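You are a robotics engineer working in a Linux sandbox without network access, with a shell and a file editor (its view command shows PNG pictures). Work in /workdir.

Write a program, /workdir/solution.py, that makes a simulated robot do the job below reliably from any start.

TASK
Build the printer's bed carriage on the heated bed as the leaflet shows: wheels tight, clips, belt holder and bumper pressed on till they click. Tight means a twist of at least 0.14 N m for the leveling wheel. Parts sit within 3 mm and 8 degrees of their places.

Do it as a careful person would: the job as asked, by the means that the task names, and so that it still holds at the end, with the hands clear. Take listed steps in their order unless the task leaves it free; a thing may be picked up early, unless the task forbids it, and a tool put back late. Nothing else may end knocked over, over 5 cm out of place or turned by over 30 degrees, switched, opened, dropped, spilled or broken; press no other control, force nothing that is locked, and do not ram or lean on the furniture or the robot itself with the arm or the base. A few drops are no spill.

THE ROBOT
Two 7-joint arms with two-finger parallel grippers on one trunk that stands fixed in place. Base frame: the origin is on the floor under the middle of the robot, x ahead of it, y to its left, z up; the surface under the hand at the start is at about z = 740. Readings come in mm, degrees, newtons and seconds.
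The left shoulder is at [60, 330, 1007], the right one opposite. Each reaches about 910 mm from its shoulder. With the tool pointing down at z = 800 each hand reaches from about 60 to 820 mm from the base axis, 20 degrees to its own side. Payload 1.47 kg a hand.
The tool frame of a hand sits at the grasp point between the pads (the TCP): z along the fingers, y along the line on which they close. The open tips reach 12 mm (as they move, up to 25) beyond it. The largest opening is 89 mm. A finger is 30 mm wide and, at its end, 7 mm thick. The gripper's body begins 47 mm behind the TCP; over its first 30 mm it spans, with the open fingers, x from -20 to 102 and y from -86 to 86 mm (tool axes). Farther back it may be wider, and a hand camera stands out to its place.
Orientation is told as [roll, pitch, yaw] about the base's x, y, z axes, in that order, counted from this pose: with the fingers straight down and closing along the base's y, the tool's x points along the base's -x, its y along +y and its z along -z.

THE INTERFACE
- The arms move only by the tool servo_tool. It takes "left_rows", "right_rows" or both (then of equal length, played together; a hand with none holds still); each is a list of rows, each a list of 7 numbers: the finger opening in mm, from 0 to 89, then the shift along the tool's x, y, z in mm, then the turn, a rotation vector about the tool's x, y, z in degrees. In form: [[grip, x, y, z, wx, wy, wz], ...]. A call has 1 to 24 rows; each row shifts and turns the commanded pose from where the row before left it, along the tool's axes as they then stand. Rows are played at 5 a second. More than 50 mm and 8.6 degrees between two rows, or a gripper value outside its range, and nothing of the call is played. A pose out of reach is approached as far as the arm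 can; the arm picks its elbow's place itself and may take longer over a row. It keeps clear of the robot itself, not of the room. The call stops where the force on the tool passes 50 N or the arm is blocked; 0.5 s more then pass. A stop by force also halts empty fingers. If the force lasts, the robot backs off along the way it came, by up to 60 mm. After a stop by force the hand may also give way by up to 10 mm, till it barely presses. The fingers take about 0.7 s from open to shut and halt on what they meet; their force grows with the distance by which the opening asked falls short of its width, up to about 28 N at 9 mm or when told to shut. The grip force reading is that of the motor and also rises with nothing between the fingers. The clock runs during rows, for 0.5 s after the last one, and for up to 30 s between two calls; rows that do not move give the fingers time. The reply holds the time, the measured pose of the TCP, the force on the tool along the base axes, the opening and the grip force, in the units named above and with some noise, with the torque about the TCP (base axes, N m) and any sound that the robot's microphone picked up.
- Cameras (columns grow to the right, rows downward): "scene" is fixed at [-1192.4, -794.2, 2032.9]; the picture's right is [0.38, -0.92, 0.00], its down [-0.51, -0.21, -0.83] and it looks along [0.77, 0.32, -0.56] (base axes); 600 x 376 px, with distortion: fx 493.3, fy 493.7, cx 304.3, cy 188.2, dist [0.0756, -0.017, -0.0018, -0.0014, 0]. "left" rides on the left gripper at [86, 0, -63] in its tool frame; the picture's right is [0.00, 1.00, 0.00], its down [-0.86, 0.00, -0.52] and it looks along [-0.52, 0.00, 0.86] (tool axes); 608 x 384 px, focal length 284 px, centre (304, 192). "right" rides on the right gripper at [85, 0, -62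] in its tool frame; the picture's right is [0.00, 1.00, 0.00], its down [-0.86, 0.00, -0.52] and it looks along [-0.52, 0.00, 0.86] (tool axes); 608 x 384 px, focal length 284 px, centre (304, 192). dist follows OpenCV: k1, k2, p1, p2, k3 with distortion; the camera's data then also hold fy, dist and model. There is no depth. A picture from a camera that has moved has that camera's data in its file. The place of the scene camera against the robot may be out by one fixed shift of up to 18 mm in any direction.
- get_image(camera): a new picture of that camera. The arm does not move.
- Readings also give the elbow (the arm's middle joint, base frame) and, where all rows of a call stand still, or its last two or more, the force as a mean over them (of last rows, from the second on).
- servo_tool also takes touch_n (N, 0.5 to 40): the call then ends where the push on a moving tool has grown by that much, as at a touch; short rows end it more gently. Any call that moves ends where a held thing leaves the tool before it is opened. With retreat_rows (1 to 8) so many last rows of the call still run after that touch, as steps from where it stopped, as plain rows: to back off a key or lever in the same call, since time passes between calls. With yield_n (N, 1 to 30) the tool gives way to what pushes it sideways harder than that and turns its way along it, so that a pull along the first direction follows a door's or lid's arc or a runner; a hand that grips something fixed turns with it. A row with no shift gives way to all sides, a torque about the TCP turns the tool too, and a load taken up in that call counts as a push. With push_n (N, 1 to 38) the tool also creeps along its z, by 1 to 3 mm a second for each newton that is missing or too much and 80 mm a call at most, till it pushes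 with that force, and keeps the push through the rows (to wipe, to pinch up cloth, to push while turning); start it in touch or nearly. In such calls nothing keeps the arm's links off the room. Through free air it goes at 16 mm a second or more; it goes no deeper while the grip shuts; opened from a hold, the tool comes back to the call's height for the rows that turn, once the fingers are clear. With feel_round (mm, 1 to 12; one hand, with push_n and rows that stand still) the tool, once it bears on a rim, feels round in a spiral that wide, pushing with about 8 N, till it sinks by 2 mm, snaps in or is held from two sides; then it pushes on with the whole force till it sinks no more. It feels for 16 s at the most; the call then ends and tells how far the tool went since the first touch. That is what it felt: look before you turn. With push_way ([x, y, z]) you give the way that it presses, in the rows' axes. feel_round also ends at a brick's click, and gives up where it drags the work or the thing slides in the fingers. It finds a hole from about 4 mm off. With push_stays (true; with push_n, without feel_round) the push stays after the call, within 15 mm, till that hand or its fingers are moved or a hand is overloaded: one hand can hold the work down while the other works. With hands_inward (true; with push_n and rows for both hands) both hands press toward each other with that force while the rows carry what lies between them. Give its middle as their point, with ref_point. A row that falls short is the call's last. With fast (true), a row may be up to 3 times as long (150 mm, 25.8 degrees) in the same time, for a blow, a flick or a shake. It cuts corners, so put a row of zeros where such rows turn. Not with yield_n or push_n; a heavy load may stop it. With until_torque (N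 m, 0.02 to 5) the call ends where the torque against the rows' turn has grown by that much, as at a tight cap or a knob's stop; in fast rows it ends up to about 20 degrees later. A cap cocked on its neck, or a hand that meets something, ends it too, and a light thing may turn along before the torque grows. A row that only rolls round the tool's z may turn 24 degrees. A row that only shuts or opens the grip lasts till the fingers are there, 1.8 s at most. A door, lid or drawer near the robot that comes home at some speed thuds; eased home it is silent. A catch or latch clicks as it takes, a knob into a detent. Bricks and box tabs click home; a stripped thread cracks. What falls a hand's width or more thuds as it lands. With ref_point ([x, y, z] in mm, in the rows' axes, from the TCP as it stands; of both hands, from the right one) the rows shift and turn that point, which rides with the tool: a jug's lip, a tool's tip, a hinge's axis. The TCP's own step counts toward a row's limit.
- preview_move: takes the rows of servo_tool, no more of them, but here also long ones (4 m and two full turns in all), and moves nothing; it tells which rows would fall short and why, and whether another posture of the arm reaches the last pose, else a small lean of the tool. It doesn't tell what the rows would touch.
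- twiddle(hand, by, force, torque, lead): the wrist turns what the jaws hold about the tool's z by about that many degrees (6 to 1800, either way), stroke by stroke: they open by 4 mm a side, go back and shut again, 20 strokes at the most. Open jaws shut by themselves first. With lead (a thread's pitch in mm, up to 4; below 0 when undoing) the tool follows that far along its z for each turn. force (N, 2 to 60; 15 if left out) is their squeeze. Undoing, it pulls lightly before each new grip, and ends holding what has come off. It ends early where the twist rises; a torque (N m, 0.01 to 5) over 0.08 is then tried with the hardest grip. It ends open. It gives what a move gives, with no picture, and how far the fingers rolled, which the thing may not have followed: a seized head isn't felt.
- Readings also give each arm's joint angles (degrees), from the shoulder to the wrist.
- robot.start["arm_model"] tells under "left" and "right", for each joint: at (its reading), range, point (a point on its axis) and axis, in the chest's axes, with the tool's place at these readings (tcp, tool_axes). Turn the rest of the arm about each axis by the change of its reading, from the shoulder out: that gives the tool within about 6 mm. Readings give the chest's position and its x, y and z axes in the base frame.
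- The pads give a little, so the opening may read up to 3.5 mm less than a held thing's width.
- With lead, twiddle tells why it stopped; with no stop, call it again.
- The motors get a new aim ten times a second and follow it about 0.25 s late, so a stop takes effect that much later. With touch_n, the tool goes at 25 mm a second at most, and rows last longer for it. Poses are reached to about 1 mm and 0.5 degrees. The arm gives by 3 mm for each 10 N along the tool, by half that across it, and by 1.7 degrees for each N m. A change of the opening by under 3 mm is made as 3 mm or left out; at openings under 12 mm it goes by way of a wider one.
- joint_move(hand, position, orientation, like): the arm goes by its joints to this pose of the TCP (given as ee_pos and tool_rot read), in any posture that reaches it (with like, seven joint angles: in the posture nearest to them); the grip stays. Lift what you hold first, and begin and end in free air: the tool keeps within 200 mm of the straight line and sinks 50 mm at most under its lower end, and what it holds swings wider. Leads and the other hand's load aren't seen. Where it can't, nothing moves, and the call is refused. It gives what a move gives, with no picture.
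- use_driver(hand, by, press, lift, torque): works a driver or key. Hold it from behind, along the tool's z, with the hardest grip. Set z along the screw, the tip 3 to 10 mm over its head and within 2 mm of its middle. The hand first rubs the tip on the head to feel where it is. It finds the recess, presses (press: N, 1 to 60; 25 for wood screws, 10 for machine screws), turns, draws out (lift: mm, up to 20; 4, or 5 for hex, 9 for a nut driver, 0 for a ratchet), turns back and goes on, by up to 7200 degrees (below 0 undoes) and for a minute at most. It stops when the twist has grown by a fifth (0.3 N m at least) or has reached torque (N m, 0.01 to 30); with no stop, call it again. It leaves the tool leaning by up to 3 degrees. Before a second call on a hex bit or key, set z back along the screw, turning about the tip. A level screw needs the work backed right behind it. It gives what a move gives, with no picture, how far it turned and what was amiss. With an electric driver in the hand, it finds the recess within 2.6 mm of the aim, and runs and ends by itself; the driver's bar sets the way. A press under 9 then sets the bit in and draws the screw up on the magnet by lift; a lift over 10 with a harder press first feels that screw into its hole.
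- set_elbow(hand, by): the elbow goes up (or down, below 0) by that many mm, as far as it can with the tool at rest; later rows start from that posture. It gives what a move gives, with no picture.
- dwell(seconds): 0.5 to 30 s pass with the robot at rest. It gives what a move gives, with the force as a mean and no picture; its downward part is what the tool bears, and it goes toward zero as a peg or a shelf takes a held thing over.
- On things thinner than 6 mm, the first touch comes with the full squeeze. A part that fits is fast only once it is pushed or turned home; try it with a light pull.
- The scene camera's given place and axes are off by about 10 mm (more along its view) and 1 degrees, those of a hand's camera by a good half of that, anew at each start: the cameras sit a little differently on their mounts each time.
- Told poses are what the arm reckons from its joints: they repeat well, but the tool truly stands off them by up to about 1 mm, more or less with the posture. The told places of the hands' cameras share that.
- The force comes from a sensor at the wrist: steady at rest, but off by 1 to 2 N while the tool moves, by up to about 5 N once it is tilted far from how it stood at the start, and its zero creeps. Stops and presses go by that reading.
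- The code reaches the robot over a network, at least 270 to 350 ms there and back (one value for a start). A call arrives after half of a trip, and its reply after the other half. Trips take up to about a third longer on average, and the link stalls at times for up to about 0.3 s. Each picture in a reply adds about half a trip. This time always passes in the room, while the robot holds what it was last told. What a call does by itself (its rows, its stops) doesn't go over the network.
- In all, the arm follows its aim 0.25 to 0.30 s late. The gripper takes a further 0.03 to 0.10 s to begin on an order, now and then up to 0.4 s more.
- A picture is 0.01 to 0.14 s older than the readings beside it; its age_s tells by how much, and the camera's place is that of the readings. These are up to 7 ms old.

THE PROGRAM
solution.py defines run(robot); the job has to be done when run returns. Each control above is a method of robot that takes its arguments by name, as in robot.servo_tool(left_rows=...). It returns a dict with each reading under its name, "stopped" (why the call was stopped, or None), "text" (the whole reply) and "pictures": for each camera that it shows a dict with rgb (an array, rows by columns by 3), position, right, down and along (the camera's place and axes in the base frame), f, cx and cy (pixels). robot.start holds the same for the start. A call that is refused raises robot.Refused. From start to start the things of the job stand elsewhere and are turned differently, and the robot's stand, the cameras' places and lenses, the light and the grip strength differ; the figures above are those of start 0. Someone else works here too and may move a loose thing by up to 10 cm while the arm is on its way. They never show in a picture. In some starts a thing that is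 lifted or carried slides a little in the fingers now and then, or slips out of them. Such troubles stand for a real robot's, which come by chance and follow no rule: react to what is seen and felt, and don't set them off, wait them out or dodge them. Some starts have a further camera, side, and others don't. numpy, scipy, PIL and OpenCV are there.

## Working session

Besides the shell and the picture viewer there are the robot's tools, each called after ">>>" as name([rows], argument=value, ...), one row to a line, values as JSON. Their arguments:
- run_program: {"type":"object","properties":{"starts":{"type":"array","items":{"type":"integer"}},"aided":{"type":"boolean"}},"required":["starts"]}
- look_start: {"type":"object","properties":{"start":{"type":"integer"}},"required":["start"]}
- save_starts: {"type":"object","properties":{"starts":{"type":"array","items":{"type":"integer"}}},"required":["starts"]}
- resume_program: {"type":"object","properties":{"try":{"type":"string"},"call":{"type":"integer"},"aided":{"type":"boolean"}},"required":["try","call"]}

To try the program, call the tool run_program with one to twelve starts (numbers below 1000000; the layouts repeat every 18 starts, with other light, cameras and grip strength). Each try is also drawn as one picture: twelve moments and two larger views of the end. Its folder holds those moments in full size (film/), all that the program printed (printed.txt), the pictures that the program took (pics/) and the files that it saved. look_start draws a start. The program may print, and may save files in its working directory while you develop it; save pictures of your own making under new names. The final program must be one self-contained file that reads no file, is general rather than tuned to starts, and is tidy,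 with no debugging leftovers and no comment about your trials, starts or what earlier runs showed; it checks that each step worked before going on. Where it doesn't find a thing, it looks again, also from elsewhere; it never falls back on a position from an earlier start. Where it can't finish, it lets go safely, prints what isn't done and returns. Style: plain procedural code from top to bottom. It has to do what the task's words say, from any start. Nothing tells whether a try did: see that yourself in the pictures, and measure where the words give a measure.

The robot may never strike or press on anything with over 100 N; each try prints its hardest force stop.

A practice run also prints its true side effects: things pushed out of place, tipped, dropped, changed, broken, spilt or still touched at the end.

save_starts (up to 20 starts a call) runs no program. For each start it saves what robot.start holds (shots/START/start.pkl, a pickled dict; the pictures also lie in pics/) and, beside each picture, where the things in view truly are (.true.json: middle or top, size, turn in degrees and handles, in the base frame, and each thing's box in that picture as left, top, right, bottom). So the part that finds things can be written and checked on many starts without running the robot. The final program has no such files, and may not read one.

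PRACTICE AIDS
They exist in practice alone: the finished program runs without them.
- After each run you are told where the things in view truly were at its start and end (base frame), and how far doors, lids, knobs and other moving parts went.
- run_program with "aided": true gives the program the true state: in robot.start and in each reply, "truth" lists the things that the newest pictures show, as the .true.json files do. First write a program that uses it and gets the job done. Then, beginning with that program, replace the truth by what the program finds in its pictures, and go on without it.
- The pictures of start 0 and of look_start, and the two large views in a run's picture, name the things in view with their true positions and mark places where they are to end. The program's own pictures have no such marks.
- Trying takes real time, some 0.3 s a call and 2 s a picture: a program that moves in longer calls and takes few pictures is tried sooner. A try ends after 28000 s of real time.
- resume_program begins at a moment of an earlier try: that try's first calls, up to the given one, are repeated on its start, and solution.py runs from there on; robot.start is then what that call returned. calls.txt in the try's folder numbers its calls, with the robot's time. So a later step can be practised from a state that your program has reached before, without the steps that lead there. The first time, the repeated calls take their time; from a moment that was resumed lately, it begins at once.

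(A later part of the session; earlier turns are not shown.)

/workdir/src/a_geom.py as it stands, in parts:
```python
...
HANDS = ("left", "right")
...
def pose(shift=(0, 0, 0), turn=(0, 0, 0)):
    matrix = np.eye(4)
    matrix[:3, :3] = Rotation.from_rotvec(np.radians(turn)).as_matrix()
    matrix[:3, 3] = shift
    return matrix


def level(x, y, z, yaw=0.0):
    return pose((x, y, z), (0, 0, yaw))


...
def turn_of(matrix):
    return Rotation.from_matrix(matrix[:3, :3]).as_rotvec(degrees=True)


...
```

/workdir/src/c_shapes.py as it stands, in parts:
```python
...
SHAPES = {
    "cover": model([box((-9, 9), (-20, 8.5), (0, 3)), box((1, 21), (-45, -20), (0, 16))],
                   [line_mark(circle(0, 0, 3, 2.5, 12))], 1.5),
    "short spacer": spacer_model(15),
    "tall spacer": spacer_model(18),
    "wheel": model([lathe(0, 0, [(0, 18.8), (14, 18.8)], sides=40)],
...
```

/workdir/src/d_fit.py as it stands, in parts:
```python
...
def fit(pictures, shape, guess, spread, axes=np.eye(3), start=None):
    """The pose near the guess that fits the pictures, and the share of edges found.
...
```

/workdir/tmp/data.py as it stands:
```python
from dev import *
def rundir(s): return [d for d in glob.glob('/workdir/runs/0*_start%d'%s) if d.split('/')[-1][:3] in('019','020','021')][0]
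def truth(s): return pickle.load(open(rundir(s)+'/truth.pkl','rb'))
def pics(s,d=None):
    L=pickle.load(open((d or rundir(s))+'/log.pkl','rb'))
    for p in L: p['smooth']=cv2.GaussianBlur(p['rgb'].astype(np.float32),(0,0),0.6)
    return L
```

>>> run_program(starts=[27,28,29,30,31,32,33,34,35], aided=true)

```text
start 27: the program ran to its end; ended at 129 s after 54 calls; force stops 0; side effects: none; picture: runs/025_start27/film.png
truly, at the start (base frame, mm): terminal cover middle [529.0, 616.0, 748.0], turned -63.0 degrees; short spacer middle [656.0, -61.0, 747.0], turned 53.0 degrees; tall spacer middle [515.0, -41.0, 749.0], turned 88.0 degrees; tall spacer middle [814.0, -1.0, 749.0], turned 29.0 degrees; tall spacer middle [482.0, 112.0, 749.0], turned -136.0 degrees; carriage plate middle [660.0, 410.0, 770.0], turned -97.0 degrees; linear bearing middle [484.0, 236.0, 747.0], turned -9.0 degrees; linear bearing middle [638.0, -140.0, 747.0], turned -84.0 degrees; linear bearing middle [667.0, -19.0, 747.0], turned 69.0 degrees; leveling wheel middle [770.0, -168.0, 747.0], turned 152.0 degrees; leveling wheel middle [792.0, 87.0, 747.0], turned -74.0 degrees; leveling wheel middle [521.0, -309.0, 747.0], turned -73.0 degrees; leveling wheel middle [720.0, -340.0, 747.0], turned -89.0 degrees; bearing clip middle [455.0, -239.0, 748.0], turned -42.0 degrees; bearing clip middle [458.0, -3.0, 748.0], turned 72.0 degrees; bearing clip middle [837.0, -300.0, 748.0], turned -132.0 degrees
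truly, at the end (base frame, mm): terminal cover middle [529.0, 616.0, 748.0], turned -63.0 degrees; short spacer middle [656.0, -61.0, 747.0], turned 53.0 degrees; tall spacer middle [515.0, -41.0, 749.0], turned 88.0 degrees; tall spacer middle [814.0, -1.0, 749.0], turned 29.0 degrees; tall spacer middle [482.0, 112.0, 749.0], turned -136.0 degrees; carriage plate middle [660.0, 410.0, 770.0], turned -97.0 degrees; linear bearing middle [484.0, 236.0, 747.0], turned -9.0 degrees; linear bearing middle [638.0, -140.0, 747.0], turned -84.0 degrees; linear bearing middle [667.0, -19.0, 747.0], turned 69.0 degrees; leveling wheel middle [770.0, -168.0, 747.0], turned 152.0 degrees; leveling wheel middle [792.0, 87.0, 747.0], turned -74.0 degrees; leveling wheel middle [521.0, -309.0, 747.0], turned -73.0 degrees; leveling wheel middle [720.0, -340.0, 747.0], turned -89.0 degrees; bearing clip middle [455.0, -239.0, 748.0], turned -42.0 degrees; bearing clip middle [458.0, -3.0, 748.0], turned 72.0 degrees; bearing clip middle [837.0, -300.0, 748.0], turned -132.0 degrees
right [642.91 149.73 748.98] -0.08 7 0.25
left [642.25 149.52 748.98] -0.10 7 0.20

start 28: the program ran to its end; ended at 130 s after 56 calls; force stops 0; side effects: none; picture: runs/025_start28/film.png
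truly, at the start (base frame, mm): terminal cover middle [458.0, 425.0, 748.0], turned -125.0 degrees; short spacer middle [310.0, -32.0, 747.0], turned 176.0 degrees; tall spacer middle [425.0, -427.0, 749.0], turned -100.0 degrees; tall spacer middle [518.0, -390.0, 749.0], turned -111.0 degrees; tall spacer middle [326.0, -219.0, 749.0], turned -178.0 degrees; carriage plate middle [524.0, 183.0, 770.0], turned -95.0 degrees; linear bearing middle [471.0, -308.0, 747.0], turned -12.0 degrees; linear bearing middle [587.0, -340.0, 747.0], turned 151.0 degrees; linear bearing middle [599.0, -227.0, 747.0], turned -98.0 degrees; leveling wheel middle [347.0, -462.0, 747.0], turned 0.0 degrees; leveling wheel middle [516.0, -259.0, 747.0], turned 88.0 degrees; leveling wheel middle [675.0, -483.0, 747.0], turned -12.0 degrees; leveling wheel middle [617.0, -280.0, 747.0], turned 150.0 degrees; bearing clip middle [315.0, -75.0, 748.0], turned -94.0 degrees; bearing clip middle [349.0, -307.0, 748.0], turned -84.0 degrees; bearing clip middle [579.0, -435.0, 748.0], turned 7.0 degrees
truly, at the end (base frame, mm): terminal cover middle [458.0, 425.0, 748.0], turned -125.0 degrees; short spacer middle [310.0, -32.0, 747.0], turned 176.0 degrees; tall spacer middle [425.0, -427.0, 749.0], turned -100.0 degrees; tall spacer middle [518.0, -390.0, 749.0], turned -111.0 degrees; tall spacer middle [326.0, -219.0, 749.0], turned -178.0 degrees; carriage plate middle [524.0, 183.0, 770.0], turned -95.0 degrees; linear bearing middle [471.0, -308.0, 747.0], turned -12.0 degrees; linear bearing middle [587.0, -340.0, 747.0], turned 151.0 degrees; linear bearing middle [599.0, -227.0, 747.0], turned -98.0 degrees; leveling wheel middle [347.0, -462.0, 747.0], turned 0.0 degrees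; leveling wheel middle [516.0, -259.0, 747.0], turned 88.0 degrees; leveling wheel middle [675.0, -483.0, 747.0], turned -12.0 degrees; leveling wheel middle [617.0, -280.0, 747.0], turned 150.0 degrees; bearing clip middle [315.0, -75.0, 748.0], turned -94.0 degrees; bearing clip middle [349.0, -307.0, 748.0], turned -84.0 degrees; bearing clip middle [579.0, -435.0, 748.0], turned 7.0 degrees
right [491.75 -50.25 749.08] -0.07 7 0.21
left [492.45 -50.65 749.01] -0.02 7 0.17

start 29: the program ran to its end; ended at 133 s after 56 calls; force stops 0; side effects: none; picture: runs/025_start29/film.png
truly, at the start (base frame, mm): terminal cover middle [414.0, 259.0, 748.0], turned -120.0 degrees; short spacer middle [409.0, -267.0, 747.0], turned 139.0 degrees; tall spacer middle [801.0, -167.0, 749.0], turned -163.0 degrees; tall spacer middle [566.0, -126.0, 749.0], turned -123.0 degrees; tall spacer middle [389.0, -99.0, 749.0], turned 5.0 degrees; carriage plate middle [663.0, 317.0, 770.0], turned -60.0 degrees; linear bearing middle [577.0, -173.0, 747.0], turned 99.0 degrees; linear bearing middle [432.0, -316.0, 747.0], turned 172.0 degrees; linear bearing middle [668.0, -290.0, 747.0], turned 40.0 degrees; leveling wheel middle [430.0, -411.0, 747.0], turned -146.0 degrees; leveling wheel middle [685.0, -173.0, 747.0], turned -70.0 degrees; leveling wheel middle [772.0, -445.0, 747.0], turned 37.0 degrees; leveling wheel middle [699.0, -386.0, 747.0], turned -75.0 degrees; bearing clip middle [415.0, 135.0, 748.0], turned 169.0 degrees; bearing clip middle [447.0, -188.0, 748.0], turned 44.0 degrees; bearing clip middle [606.0, -288.0, 748.0], turned -62.0 degrees
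truly, at the end (base frame, mm): terminal cover middle [414.0, 259.0, 748.0], turned -120.0 degrees; short spacer middle [409.0, -267.0, 747.0], turned 139.0 degrees; tall spacer middle [566.0, -126.0, 749.0], turned -123.0 degrees; tall spacer middle [389.0, -99.0, 749.0], turned 5.0 degrees; carriage plate middle [663.0, 317.0, 770.0], turned -60.0 degrees; linear bearing middle [577.0, -173.0, 747.0], turned 99.0 degrees; linear bearing middle [432.0, -316.0, 747.0], turned 172.0 degrees; linear bearing middle [668.0, -290.0, 747.0], turned 40.0 degrees; leveling wheel middle [430.0, -411.0, 747.0], turned -146.0 degrees; leveling wheel middle [685.0, -173.0, 747.0], turned -70.0 degrees; leveling wheel middle [772.0, -445.0, 747.0], turned 37.0 degrees; leveling wheel middle [699.0, -386.0, 747.0], turned -75.0 degrees; bearing clip middle [415.0, 135.0, 748.0], turned 169.0 degrees; bearing clip middle [447.0, -188.0, 748.0], turned 44.0 degrees; bearing clip middle [606.0, -288.0, 748.0], turned -62.0 degrees; belt holder middle [427.0, 195.0, 750.0], turned 174.0 degrees
right [592.27  49.61 748.95] -0.10 7 0.28
left [592.21  49.94 748.98] -0.04 7 0.20

start 30: the program ran to its end; ended at 127 s after 54 calls; force stops 0; side effects: none; picture: runs/025_start30/film.png
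truly, at the start (base frame, mm): terminal cover middle [322.0, 248.0, 748.0], turned 74.0 degrees; short spacer middle [639.0, -319.0, 747.0], turned -10.0 degrees; tall spacer middle [359.0, -111.0, 749.0], turned -44.0 degrees; tall spacer middle [466.0, -142.0, 749.0], turned 30.0 degrees; tall spacer middle [285.0, -55.0, 749.0], turned -111.0 degrees; carriage plate middle [507.0, 347.0, 770.0], turned -98.0 degrees; linear bearing middle [625.0, -216.0, 747.0], turned 11.0 degrees; linear bearing middle [503.0, -122.0, 747.0], turned -158.0 degrees; linear bearing middle [475.0, -281.0, 747.0], turned 36.0 degrees; leveling wheel middle [696.0, -298.0, 747.0], turned -121.0 degrees; leveling wheel middle [533.0, -417.0, 747.0], turned -82.0 degrees; leveling wheel middle [646.0, -110.0, 747.0], turned 36.0 degrees; leveling wheel middle [553.0, -213.0, 747.0], turned -117.0 degrees; bearing clip middle [300.0, -140.0, 748.0], turned -132.0 degrees; bearing clip middle [454.0, -358.0, 748.0], turned -105.0 degrees; bearing clip middle [612.0, -170.0, 748.0], turned 101.0 degrees
truly, at the end (base frame, mm): terminal cover middle [322.0, 248.0, 748.0], turned 74.0 degrees; short spacer middle [639.0, -319.0, 747.0], turned -10.0 degrees; tall spacer middle [359.0, -111.0, 749.0], turned -44.0 degrees; tall spacer middle [466.0, -142.0, 749.0], turned 30.0 degrees; tall spacer middle [285.0, -55.0, 749.0], turned -111.0 degrees; carriage plate middle [507.0, 347.0, 770.0], turned -98.0 degrees; linear bearing middle [625.0, -216.0, 747.0], turned 11.0 degrees; linear bearing middle [503.0, -122.0, 747.0], turned -158.0 degrees; linear bearing middle [475.0, -281.0, 747.0], turned 36.0 degrees; leveling wheel middle [696.0, -298.0, 747.0], turned -121.0 degrees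; leveling wheel middle [533.0, -417.0, 747.0], turned -82.0 degrees; leveling wheel middle [646.0, -110.0, 747.0], turned 36.0 degrees; leveling wheel middle [553.0, -213.0, 747.0], turned -117.0 degrees; bearing clip middle [300.0, -140.0, 748.0], turned -132.0 degrees; bearing clip middle [454.0, -358.0, 748.0], turned -105.0 degrees; bearing clip middle [612.0, -170.0, 748.0], turned 101.0 degrees
right [492.65  49.58 748.95] -0.08 7 0.40
left [491.79  50.22 749.06] -0.09 7 0.20

start 31: the program ran to its end; ended at 128 s after 56 calls; force stops 0; side effects: none; picture: runs/025_start31/film.png
truly, at the start (base frame, mm): terminal cover middle [359.0, 342.0, 748.0], turned 89.0 degrees; short spacer middle [456.0, -413.0, 747.0], turned -122.0 degrees; tall spacer middle [545.0, -404.0, 749.0], turned 49.0 degrees; tall spacer middle [362.0, -413.0, 749.0], turned -85.0 degrees; tall spacer middle [758.0, -427.0, 749.0], turned 7.0 degrees; carriage plate middle [526.0, 259.0, 770.0], turned -104.0 degrees; linear bearing middle [314.0, -116.0, 747.0], turned 91.0 degrees; linear bearing middle [294.0, -27.0, 747.0], turned 114.0 degrees; linear bearing middle [596.0, -295.0, 747.0], turned -66.0 degrees; leveling wheel middle [652.0, -44.0, 747.0], turned -114.0 degrees; leveling wheel middle [644.0, -158.0, 747.0], turned 142.0 degrees; leveling wheel middle [479.0, -524.0, 747.0], turned 168.0 degrees; leveling wheel middle [534.0, -271.0, 747.0], turned 63.0 degrees; bearing clip middle [501.0, -209.0, 748.0], turned -148.0 degrees; bearing clip middle [306.0, -213.0, 748.0], turned -115.0 degrees; bearing clip middle [511.0, -357.0, 748.0], turned 122.0 degrees
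truly, at the end (base frame, mm): terminal cover middle [359.0, 342.0, 748.0], turned 89.0 degrees; short spacer middle [456.0, -413.0, 747.0], turned -122.0 degrees; tall spacer middle [545.0, -404.0, 749.0], turned 49.0 degrees; tall spacer middle [362.0, -413.0, 749.0], turned -85.0 degrees; tall spacer middle [758.0, -427.0, 749.0], turned 7.0 degrees; carriage plate middle [526.0, 259.0, 770.0], turned -104.0 degrees; linear bearing middle [314.0, -116.0, 747.0], turned 91.0 degrees; linear bearing middle [294.0, -27.0, 747.0], turned 114.0 degrees; linear bearing middle [596.0, -295.0, 747.0], turned -66.0 degrees; leveling wheel middle [652.0, -44.0, 747.0], turned -114.0 degrees; leveling wheel middle [644.0, -158.0, 747.0], turned 142.0 degrees; leveling wheel middle [479.0, -524.0, 747.0], turned 168.0 degrees; leveling wheel middle [534.0, -271.0, 747.0], turned 63.0 degrees; bearing clip middle [501.0, -209.0, 748.0], turned -148.0 degrees; bearing clip middle [306.0, -213.0, 748.0], turned -115.0 degrees; bearing clip middle [511.0, -357.0, 748.0], turned 122.0 degrees
right [492.35 -50.22 748.98] -0.06 7 0.22
left [491.97 -50.41 748.96] -0.04 7 0.19

start 32: the program ran to its end; ended at 136 s after 52 calls; force stops 0; side effects: none; picture: runs/025_start32/film.png
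truly, at the start (base frame, mm): terminal cover middle [660.0, 391.0, 748.0], turned -3.0 degrees; short spacer middle [682.0, -433.0, 747.0], turned -37.0 degrees; tall spacer middle [717.0, -157.0, 749.0], turned -125.0 degrees; tall spacer middle [621.0, -322.0, 749.0], turned -72.0 degrees; tall spacer middle [510.0, -350.0, 749.0], turned 90.0 degrees; carriage plate middle [648.0, 233.0, 770.0], turned -87.0 degrees; linear bearing middle [622.0, -433.0, 747.0], turned 92.0 degrees; linear bearing middle [675.0, -491.0, 747.0], turned -22.0 degrees; linear bearing middle [674.0, -309.0, 747.0], turned 151.0 degrees; leveling wheel middle [798.0, 40.0, 747.0], turned -126.0 degrees; leveling wheel middle [538.0, -469.0, 747.0], turned -117.0 degrees; leveling wheel middle [819.0, -261.0, 747.0], turned 170.0 degrees; leveling wheel middle [859.0, -409.0, 747.0], turned -98.0 degrees; bearing clip middle [478.0, -222.0, 748.0], turned -171.0 degrees; bearing clip middle [720.0, -259.0, 748.0], turned 115.0 degrees; bearing clip middle [472.0, -120.0, 748.0], turned -139.0 degrees
truly, at the end (base frame, mm): terminal cover middle [660.0, 391.0, 748.0], turned -3.0 degrees; short spacer middle [682.0, -433.0, 747.0], turned -37.0 degrees; tall spacer middle [717.0, -157.0, 749.0], turned -125.0 degrees; tall spacer middle [621.0, -322.0, 749.0], turned -72.0 degrees; tall spacer middle [510.0, -350.0, 749.0], turned 90.0 degrees; carriage plate middle [648.0, 233.0, 770.0], turned -87.0 degrees; linear bearing middle [622.0, -433.0, 747.0], turned 92.0 degrees; linear bearing middle [675.0, -491.0, 747.0], turned -22.0 degrees; linear bearing middle [674.0, -309.0, 747.0], turned 151.0 degrees; leveling wheel middle [798.0, 40.0, 747.0], turned -126.0 degrees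; leveling wheel middle [538.0, -469.0, 747.0], turned -117.0 degrees; leveling wheel middle [819.0, -261.0, 747.0], turned 170.0 degrees; leveling wheel middle [859.0, -409.0, 747.0], turned -98.0 degrees; bearing clip middle [478.0, -222.0, 748.0], turned -171.0 degrees; bearing clip middle [720.0, -259.0, 748.0], turned 115.0 degrees; bearing clip middle [472.0, -120.0, 748.0], turned -139.0 degrees
right [642.11   0.28 749.01] 0.09 7 0.18
left [642.42  -0.06 748.88] 0.12 7 0.20

start 33: the program ran to its end; ended at 139 s after 56 calls; force stops 0; side effects: none; picture: runs/025_start33/film.png
truly, at the start (base frame, mm): terminal cover middle [422.0, 98.0, 748.0], turned 82.0 degrees; short spacer middle [585.0, -273.0, 747.0], turned -55.0 degrees; tall spacer middle [727.0, -248.0, 749.0], turned -167.0 degrees; tall spacer middle [751.0, -113.0, 749.0], turned 146.0 degrees; tall spacer middle [651.0, -165.0, 749.0], turned -3.0 degrees; carriage plate middle [645.0, 226.0, 770.0], turned -91.0 degrees; linear bearing middle [477.0, -380.0, 747.0], turned 79.0 degrees; linear bearing middle [730.0, -160.0, 747.0], turned -93.0 degrees; linear bearing middle [410.0, -382.0, 747.0], turned -125.0 degrees; leveling wheel middle [752.0, -338.0, 747.0], turned -118.0 degrees; leveling wheel middle [635.0, -488.0, 747.0], turned -129.0 degrees; leveling wheel middle [672.0, -277.0, 747.0], turned 14.0 degrees; leveling wheel middle [418.0, -441.0, 747.0], turned 120.0 degrees; bearing clip middle [587.0, -319.0, 748.0], turned -136.0 degrees; bearing clip middle [597.0, -159.0, 748.0], turned 80.0 degrees; bearing clip middle [426.0, -154.0, 748.0], turned 179.0 degrees
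truly, at the end (base frame, mm): terminal cover middle [422.0, 98.0, 748.0], turned 82.0 degrees; short spacer middle [585.0, -273.0, 747.0], turned -55.0 degrees; tall spacer middle [727.0, -248.0, 749.0], turned -167.0 degrees; tall spacer middle [751.0, -113.0, 749.0], turned 146.0 degrees; tall spacer middle [651.0, -165.0, 749.0], turned -3.0 degrees; carriage plate middle [645.0, 226.0, 770.0], turned -91.0 degrees; linear bearing middle [477.0, -380.0, 747.0], turned 79.0 degrees; linear bearing middle [730.0, -160.0, 747.0], turned -93.0 degrees; linear bearing middle [410.0, -382.0, 747.0], turned -125.0 degrees; leveling wheel middle [752.0, -338.0, 747.0], turned -118.0 degrees; leveling wheel middle [635.0, -488.0, 747.0], turned -129.0 degrees; leveling wheel middle [672.0, -277.0, 747.0], turned 14.0 degrees; leveling wheel middle [418.0, -441.0, 747.0], turned 120.0 degrees; bearing clip middle [587.0, -319.0, 748.0], turned -136.0 degrees; bearing clip middle [597.0, -159.0, 748.0], turned 80.0 degrees; bearing clip middle [426.0, -154.0, 748.0], turned 179.0 degrees
right [591.71  -0.03 748.98] -0.06 7 0.20
left [591.78  -0.52 748.9 ] -0.18 7 0.22

start 34: the program ran to its end; ended at 130 s after 54 calls; force stops 0; side effects: none; picture: runs/025_start34/film.png
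truly, at the start (base frame, mm): terminal cover middle [320.0, 186.0, 748.0], turned 164.0 degrees; short spacer middle [353.0, -55.0, 747.0], turned -118.0 degrees; tall spacer middle [388.0, -347.0, 749.0], turned -166.0 degrees; tall spacer middle [541.0, -267.0, 749.0], turned 147.0 degrees; tall spacer middle [772.0, -195.0, 749.0], turned -88.0 degrees; carriage plate middle [548.0, 323.0, 770.0], turned -99.0 degrees; linear bearing middle [566.0, -222.0, 747.0], turned 148.0 degrees; linear bearing middle [617.0, -139.0, 747.0], turned 5.0 degrees; linear bearing middle [680.0, -146.0, 747.0], turned 57.0 degrees; leveling wheel middle [602.0, -472.0, 747.0], turned -33.0 degrees; leveling wheel middle [348.0, -210.0, 747.0], turned -21.0 degrees; leveling wheel middle [508.0, -138.0, 747.0], turned 54.0 degrees; leveling wheel middle [562.0, -365.0, 747.0], turned 32.0 degrees; bearing clip middle [294.0, 27.0, 748.0], turned -12.0 degrees; bearing clip middle [334.0, -153.0, 748.0], turned 81.0 degrees; bearing clip middle [493.0, -298.0, 748.0], turned -100.0 degrees
truly, at the end (base frame, mm): terminal cover middle [320.0, 186.0, 748.0], turned 164.0 degrees; short spacer middle [353.0, -55.0, 747.0], turned -118.0 degrees; tall spacer middle [388.0, -347.0, 749.0], turned -166.0 degrees; tall spacer middle [541.0, -267.0, 749.0], turned 147.0 degrees; carriage plate middle [548.0, 323.0, 770.0], turned -99.0 degrees; linear bearing middle [566.0, -222.0, 747.0], turned 148.0 degrees; linear bearing middle [617.0, -139.0, 747.0], turned 5.0 degrees; leveling wheel middle [602.0, -472.0, 747.0], turned -33.0 degrees; leveling wheel middle [348.0, -210.0, 747.0], turned -21.0 degrees; leveling wheel middle [508.0, -138.0, 747.0], turned 54.0 degrees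; leveling wheel middle [562.0, -365.0, 747.0], turned 32.0 degrees; bearing clip middle [294.0, 27.0, 748.0], turned -12.0 degrees; bearing clip middle [334.0, -153.0, 748.0], turned 81.0 degrees; bearing clip middle [493.0, -298.0, 748.0], turned -100.0 degrees; belt holder middle [336.0, 346.0, 750.0], turned 29.0 degrees; end bumper middle [464.0, 205.0, 749.0], turned -17.0 degrees
right [491.77  49.96 748.81] 0.02 7 0.19
left [491.46  49.72 748.98] 0.11 7 0.28

start 35: the program ran to its end; ended at 131 s after 54 calls; force stops 0; side effects: none; picture: runs/025_start35/film.png
truly, at the start (base frame, mm): terminal cover middle [405.0, -105.0, 748.0], turned -150.0 degrees; short spacer middle [689.0, -244.0, 747.0], turned -56.0 degrees; tall spacer middle [575.0, -245.0, 749.0], turned -88.0 degrees; tall spacer middle [393.0, -245.0, 749.0], turned 91.0 degrees; tall spacer middle [738.0, -457.0, 749.0], turned -98.0 degrees; carriage plate middle [621.0, 233.0, 770.0], turned -96.0 degrees; linear bearing middle [432.0, -396.0, 747.0], turned -33.0 degrees; linear bearing middle [693.0, -304.0, 747.0], turned 96.0 degrees; linear bearing middle [737.0, -98.0, 747.0], turned 78.0 degrees; leveling wheel middle [768.0, -27.0, 747.0], turned -54.0 degrees; leveling wheel middle [775.0, -227.0, 747.0], turned -79.0 degrees; leveling wheel middle [516.0, -510.0, 747.0], turned 67.0 degrees; leveling wheel middle [667.0, -453.0, 747.0], turned -91.0 degrees; bearing clip middle [411.0, 97.0, 748.0], turned 167.0 degrees; bearing clip middle [433.0, -298.0, 748.0], turned -15.0 degrees; bearing clip middle [421.0, -188.0, 748.0], turned -158.0 degrees
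truly, at the end (base frame, mm): terminal cover middle [405.0, -105.0, 748.0], turned -150.0 degrees; short spacer middle [689.0, -244.0, 747.0], turned -56.0 degrees; tall spacer middle [575.0, -245.0, 749.0], turned -88.0 degrees; tall spacer middle [393.0, -245.0, 749.0], turned 91.0 degrees; tall spacer middle [738.0, -457.0, 749.0], turned -98.0 degrees; carriage plate middle [621.0, 233.0, 770.0], turned -96.0 degrees; linear bearing middle [432.0, -396.0, 747.0], turned -33.0 degrees; linear bearing middle [693.0, -304.0, 747.0], turned 96.0 degrees; linear bearing middle [737.0, -98.0, 747.0], turned 78.0 degrees; leveling wheel middle [768.0, -27.0, 747.0], turned -54.0 degrees; leveling wheel middle [775.0, -227.0, 747.0], turned -79.0 degrees; leveling wheel middle [516.0, -510.0, 747.0], turned 67.0 degrees; leveling wheel middle [667.0, -453.0, 747.0], turned -91.0 degrees; bearing clip middle [411.0, 97.0, 748.0], turned 167.0 degrees; bearing clip middle [433.0, -298.0, 748.0], turned -15.0 degrees; bearing clip middle [421.0, -188.0, 748.0], turned -158.0 degrees
right [591.74 -50.37 748.83] -0.01 7 0.17
left [591.37 -50.92 748.23] -0.08 7 0.35
```

```bash
cd /workdir
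cd tmp && cat >> data.py <<'E'
def pics2(s): return pics(s,'/workdir/runs/%s_start%d'%('024' if s<27 else '025',s))
NAMES={'terminal cover':'cover','linear bearing':'bearing','leveling wheel':'wheel','bearing clip':'clip','belt holder':'holder','end bumper':'bumper','carriage plate':'plate','short spacer':'short spacer','tall spacer':'tall spacer'}
def true_pose(t):
    k=NAMES[t['name']];x,y,_=t['centre'];yaw=t['yaw']
    if k=='cover': return level(x,y,740,yaw+90)@pose((-6,18,0))
    if k=='clip': return level(x,y,748,yaw+90)@pose(turn=(0,-90,0))@pose((0,0,-11))
    if k=='plate': return level(x,y,764,yaw+90)
    return level(x,y,740,yaw+90)
def true_things(s): return [(NAMES[t['name']],true_pose(t)) for t in truth(s%18) if t['name'] in NAMES]
E
cat > v8.py <<'E'
from data import *
for s in (24,35,20,22):
    L=pics2(s)
    for h in HANDS:
        P=[p for p in L if p['hand']==h][:7];bed=level(*np.round(P[0]['bed'][:2,3]/50-[.84,0])*50+[42,0],749)
        print(s,h)
        for p in P:
            Q,sh=fit([p],SHAPES['bed'],bed,(2,2,2,.4,.4,.4));print('   ',Q[:3,3]-bed[:3,3],turn_of(Q),'%.2f'%sh,np.round(p['q']))
E
python v8.py
```

```text
24 left
    [-0.98  1.6  -0.87] [-0.18 -0.03  0.37] 0.88 [-17. -27.  36. 155. -57.  -2.  75.]
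    [-1.69  1.83 -1.19] [0.06 0.05 0.26] 0.91 [ 35. -10. -18. 154. -15.   5.  11.]
    [-0.56  1.02 -1.21] [0.36 0.34 0.28] 0.82 [ 39.  21. -13. 106. -12.  67. 133.]
    [-0.97  1.33 -1.03] [-0.04  0.05  0.08] 0.66 [ 19.  15.  -1. 119.  -0.  46.  29.]
    [-1.23  1.13 -0.57] [-0.19  0.45  0.19] 0.84 [  13.    9.    3.  120.   12.   52. -100.]
    [-1.42  1.23 -1.04] [-0.11  0.12  0.3 ] 0.86 [  2. -32.   6. 162.   7.  30.  -5.]
    [-1.37  0.81 -1.03] [0.14 0.14 0.26] 0.83 [  6.   6.  -3. 142. -10.  -8.   9.]
24 right
    [-0.66  1.    0.12] [ 0.05 -0.05  0.01] 0.77 [-18. -27.  37. 155. -55.  -3.  74.]
    [-0.18 -0.19  0.06] [-0.12 -0.2   0.05] 0.92 [ 45.  18.   1. 121.  -1.  12.   1.]
    [0.16 0.59 0.03] [-0.13  0.19  0.1 ] 0.91 [ 70.  46. -24.  71.  -3.  68.  97.]
    [ 0.35  0.67 -0.49] [-0.06 -0.07  0.14] 0.77 [48. 45. -4. 72.  3. 64. 28.]
    [-0.6   0.36 -0.1 ] [ 0.11 -0.14  0.14] 0.88 [ 41.  41.   3.  72.   9.  68. -96.]
    [ 0.73 -0.52  0.22] [-0.05 -0.2  -0.11] 0.84 [ 50. -13.  -3. 164.  10. -11.  -8.]
    [ 0.64 -0.51 -0.67] [-0.15 -0.13 -0.02] 0.77 [ 36.  20.  -3. 122.  18.  -2. -15.]
35 left
    [-0.88 -1.69 -2.15] [-0.03 -0.25 -0.15] 0.77 [-16. -27.  36. 155. -57.  -2.  75.]
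    [-1.03 -0.9  -0.64] [-0.   -0.34 -0.12] 0.81 [ 49.  14. -13. 126.  11.  10.  -9.]
    [-0.62 -1.01 -0.87] [ 0.37 -0.14 -0.01] 0.77 [ 46.  43.  -5.  71. -16.  75. 118.]
    [-0.82 -0.71 -1.05] [ 0.13 -0.02 -0.1 ] 0.60 [ 24.  40.  14.  81. -11.  60.  35.]
    [-0.54 -0.83 -0.76] [-0.23  0.06 -0.02] 0.73 [ 31.  35.   2.  82.  10.  64. -97.]
    [-0.98 -0.79 -0.26] [ 0.04 -0.31 -0.06] 0.79 [ 35. -17.  -1. 168.   9. -11.  -7.]
    [-0.29 -1.22 -0.48] [0.12 0.1  0.06] 0.74 [ 25.  20.  -3. 121.  13.  -2. -11.]
35 right
    [-0.48 -0.37 -0.19] [-0.04 -0.05  0.04] 0.87 [-18. -27.  37. 155. -57.  -2.  76.]
    [-0.31 -0.63 -0.23] [ 0.04 -0.04 -0.05] 0.90 [ 24.   5.   2. 138.  -1.   7.   1.]
    [-0.2  -0.25 -0.43] [-0.2  -0.06 -0.01] 0.90 [ 38.  36.  -5.  81. -13.  76. 132.]
    [-0.17 -0.33  0.01] [-0.02 -0.02 -0.03] 0.86 [14. 30. 14. 98. -9. 53. 35.]
    [-0.27 -0.28 -0.26] [0.07 0.12 0.  ] 0.90 [ 22.  24.   3.  99.  10.  57. -98.]
    [-0.34 -0.57 -0.2 ] [-0.16  0.   -0.07] 0.88 [ 16. -24.   5. 163.   7.  10.  -5.]
    [-0.13 -0.12 -0.52] [0.07 0.01 0.03] 0.85 [ 12.  16.   1. 128.  -2.  -4.   2.]
20 left
    [-0.42  0.89 -0.26] [0.01 0.01 0.07] 0.86 [-17. -27.  37. 154. -59.  -2.  78.]
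    [-0.56  0.81 -0.39] [ 0.08  0.05 -0.01] 0.90 [ 50.  14. -13. 126.  11.  10.  -8.]
    [-0.65  0.61  0.1 ] [0.27 0.03 0.14] 0.88 [ 46.  44.  -5.  70. -15.  75. 118.]
    [-0.29  0.91 -0.21] [0.27 0.09 0.  ] 0.86 [ 24.  40.  14.  81. -10.  61.  36.]
    [-0.47  0.93 -0.21] [ 0.11  0.11 -0.  ] 0.88 [ 31.  35.   2.  82.  10.  64. -97.]
    [-0.7   0.75 -0.06] [ 0.1  -0.02  0.01] 0.83 [ 34. -17.   0. 168.   9. -11.  -7.]
    [-0.72  0.61  0.07] [0.21 0.1  0.07] 0.84 [ 24.  21.  -2. 121.  11.  -2.  -9.]
20 right
    [ 0.53 -1.11 -0.32] [ 0.02 -0.19 -0.14] 0.81 [-18. -27.  38. 155. -58.  -3.  77.]
    [ 0.38 -1.39 -0.26] [ 0.02 -0.01 -0.22] 0.89 [ 26.   5.   0. 138.  -2.   7.   2.]
    [-0.02 -1.14 -0.78] [-0.26 -0.43 -0.11] 0.74 [ 38.  37.  -5.  80. -14.  75. 132.]
    [ 0.96 -0.75 -0.49] [-0.13 -0.08 -0.07] 0.77 [14. 30. 14. 98. -9. 53. 36.]
    [ 0.58 -1.02 -0.1 ] [ 0.01 -0.07 -0.19] 0.89 [ 22.  24.   3.  98.  10.  58. -98.]
    [ 0.51 -1.29  0.85] [-0.23 -0.11 -0.22] 0.90 [ 17. -24.   5. 163.   7.  11.  -5.]
    [ 0.87 -1.29 -0.53] [-0.25 -0.35 -0.17] 0.81 [ 12.  16.   0. 128.  -2.  -4.   1.]
22 left
    [ 1.18 -0.54  0.87] [-0.2   0.21 -0.  ] 0.86 [-18. -27.  37. 155. -58.  -3.  77.]
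    [1.03 0.04 0.08] [-0.16  0.44  0.1 ] 0.91 [ 37. -14. -13. 159. -17.   5.  13.]
    [ 1.18 -0.55 -0.61] [-0.18  0.15  0.29] 0.72 [ 33.  16.   3. 112. -18.  66. 138.]
    [ 1.3  -0.75  0.03] [-0.07  0.31  0.1 ] 0.60 [ 15.  10.  11. 126.  -3.  44.  31.]
    [ 0.77 -0.57  0.26] [0.28 0.11 0.05] 0.82 [  19.    5.    6.  125.   12.   51. -101.]
    [ 0.82 -0.51  0.18] [-0.28  0.07  0.15] 0.80 [ 10. -42.  10. 167.  11.  35.  -8.]
    [ 1.46 -0.11  0.07] [-0.13 -0.32  0.08] 0.84 [ -2.  -1.  12. 150.   3.  -9.  -2.]
22 right
    [ 0.35 -0.31 -0.81] [-0.08  0.15 -0.11] 0.82 [-18. -27.  37. 154. -60.  -2.  79.]
    [ 0.53 -1.07 -0.07] [-0.12 -0.22 -0.2 ] 0.90 [ 44.   6.   1. 136.  -0.   7.   0.]
    [ 0.7  -0.75 -0.26] [-0.17  0.04 -0.12] 0.90 [ 55.  38.  -4.  78. -14.  77. 132.]
    [ 0.66 -1.14 -0.42] [-0.24 -0.12 -0.06] 0.87 [ 31.  31.  16.  96. -10.  55.  36.]
    [ 0.59 -1.16 -0.34] [ 0.17 -0.11 -0.12] 0.90 [ 38.  26.   5.  97.   9.  58. -97.]
    [ 0.35 -0.95  0.68] [-0.1  -0.22 -0.18] 0.94 [ 37. -25.  10. 164.  15.  11. -10.]
    [ 0.79  0.24 -2.09] [-0.13 -0.33 -0.18] 0.82 [ 27.  10.  -0. 137.  -7.  -8.   6.]
```

```bash
cd /workdir && ls && ls src tmp && wc -l src/*
```

```text
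old
pics
probe.sh
runs
shots
solution.py
src
start0
tmp
src:
a_geom.py
b_model.py
c_shapes.py
d_fit.py
e_arms.py
f_look.py
g_find.py

tmp:
a.png
b.png
ba.pkl
ba.py
base.py
c.png
data.py
dev.py
geo.py
mont.py
or0.png
or1.png
or2.png
p1.py
p10.py
p11.py
p2.py
p3.py
p4.py
p5.py
p6.py
p7.py
p8.py
p9.py
parts0.py
probelib.py
sv14.png
sv5.png
sv9.png
t1.py
t2.py
t3.py
tab.py
v1.py
v2.py
v3.py
v4.py
v5.py
v6.py
v7.py
v8.py
   87 src/a_geom.py
   55 src/b_model.py
   55 src/c_shapes.py
  143 src/d_fit.py
  289 src/e_arms.py
   67 src/f_look.py
  107 src/g_find.py
  803 total
```

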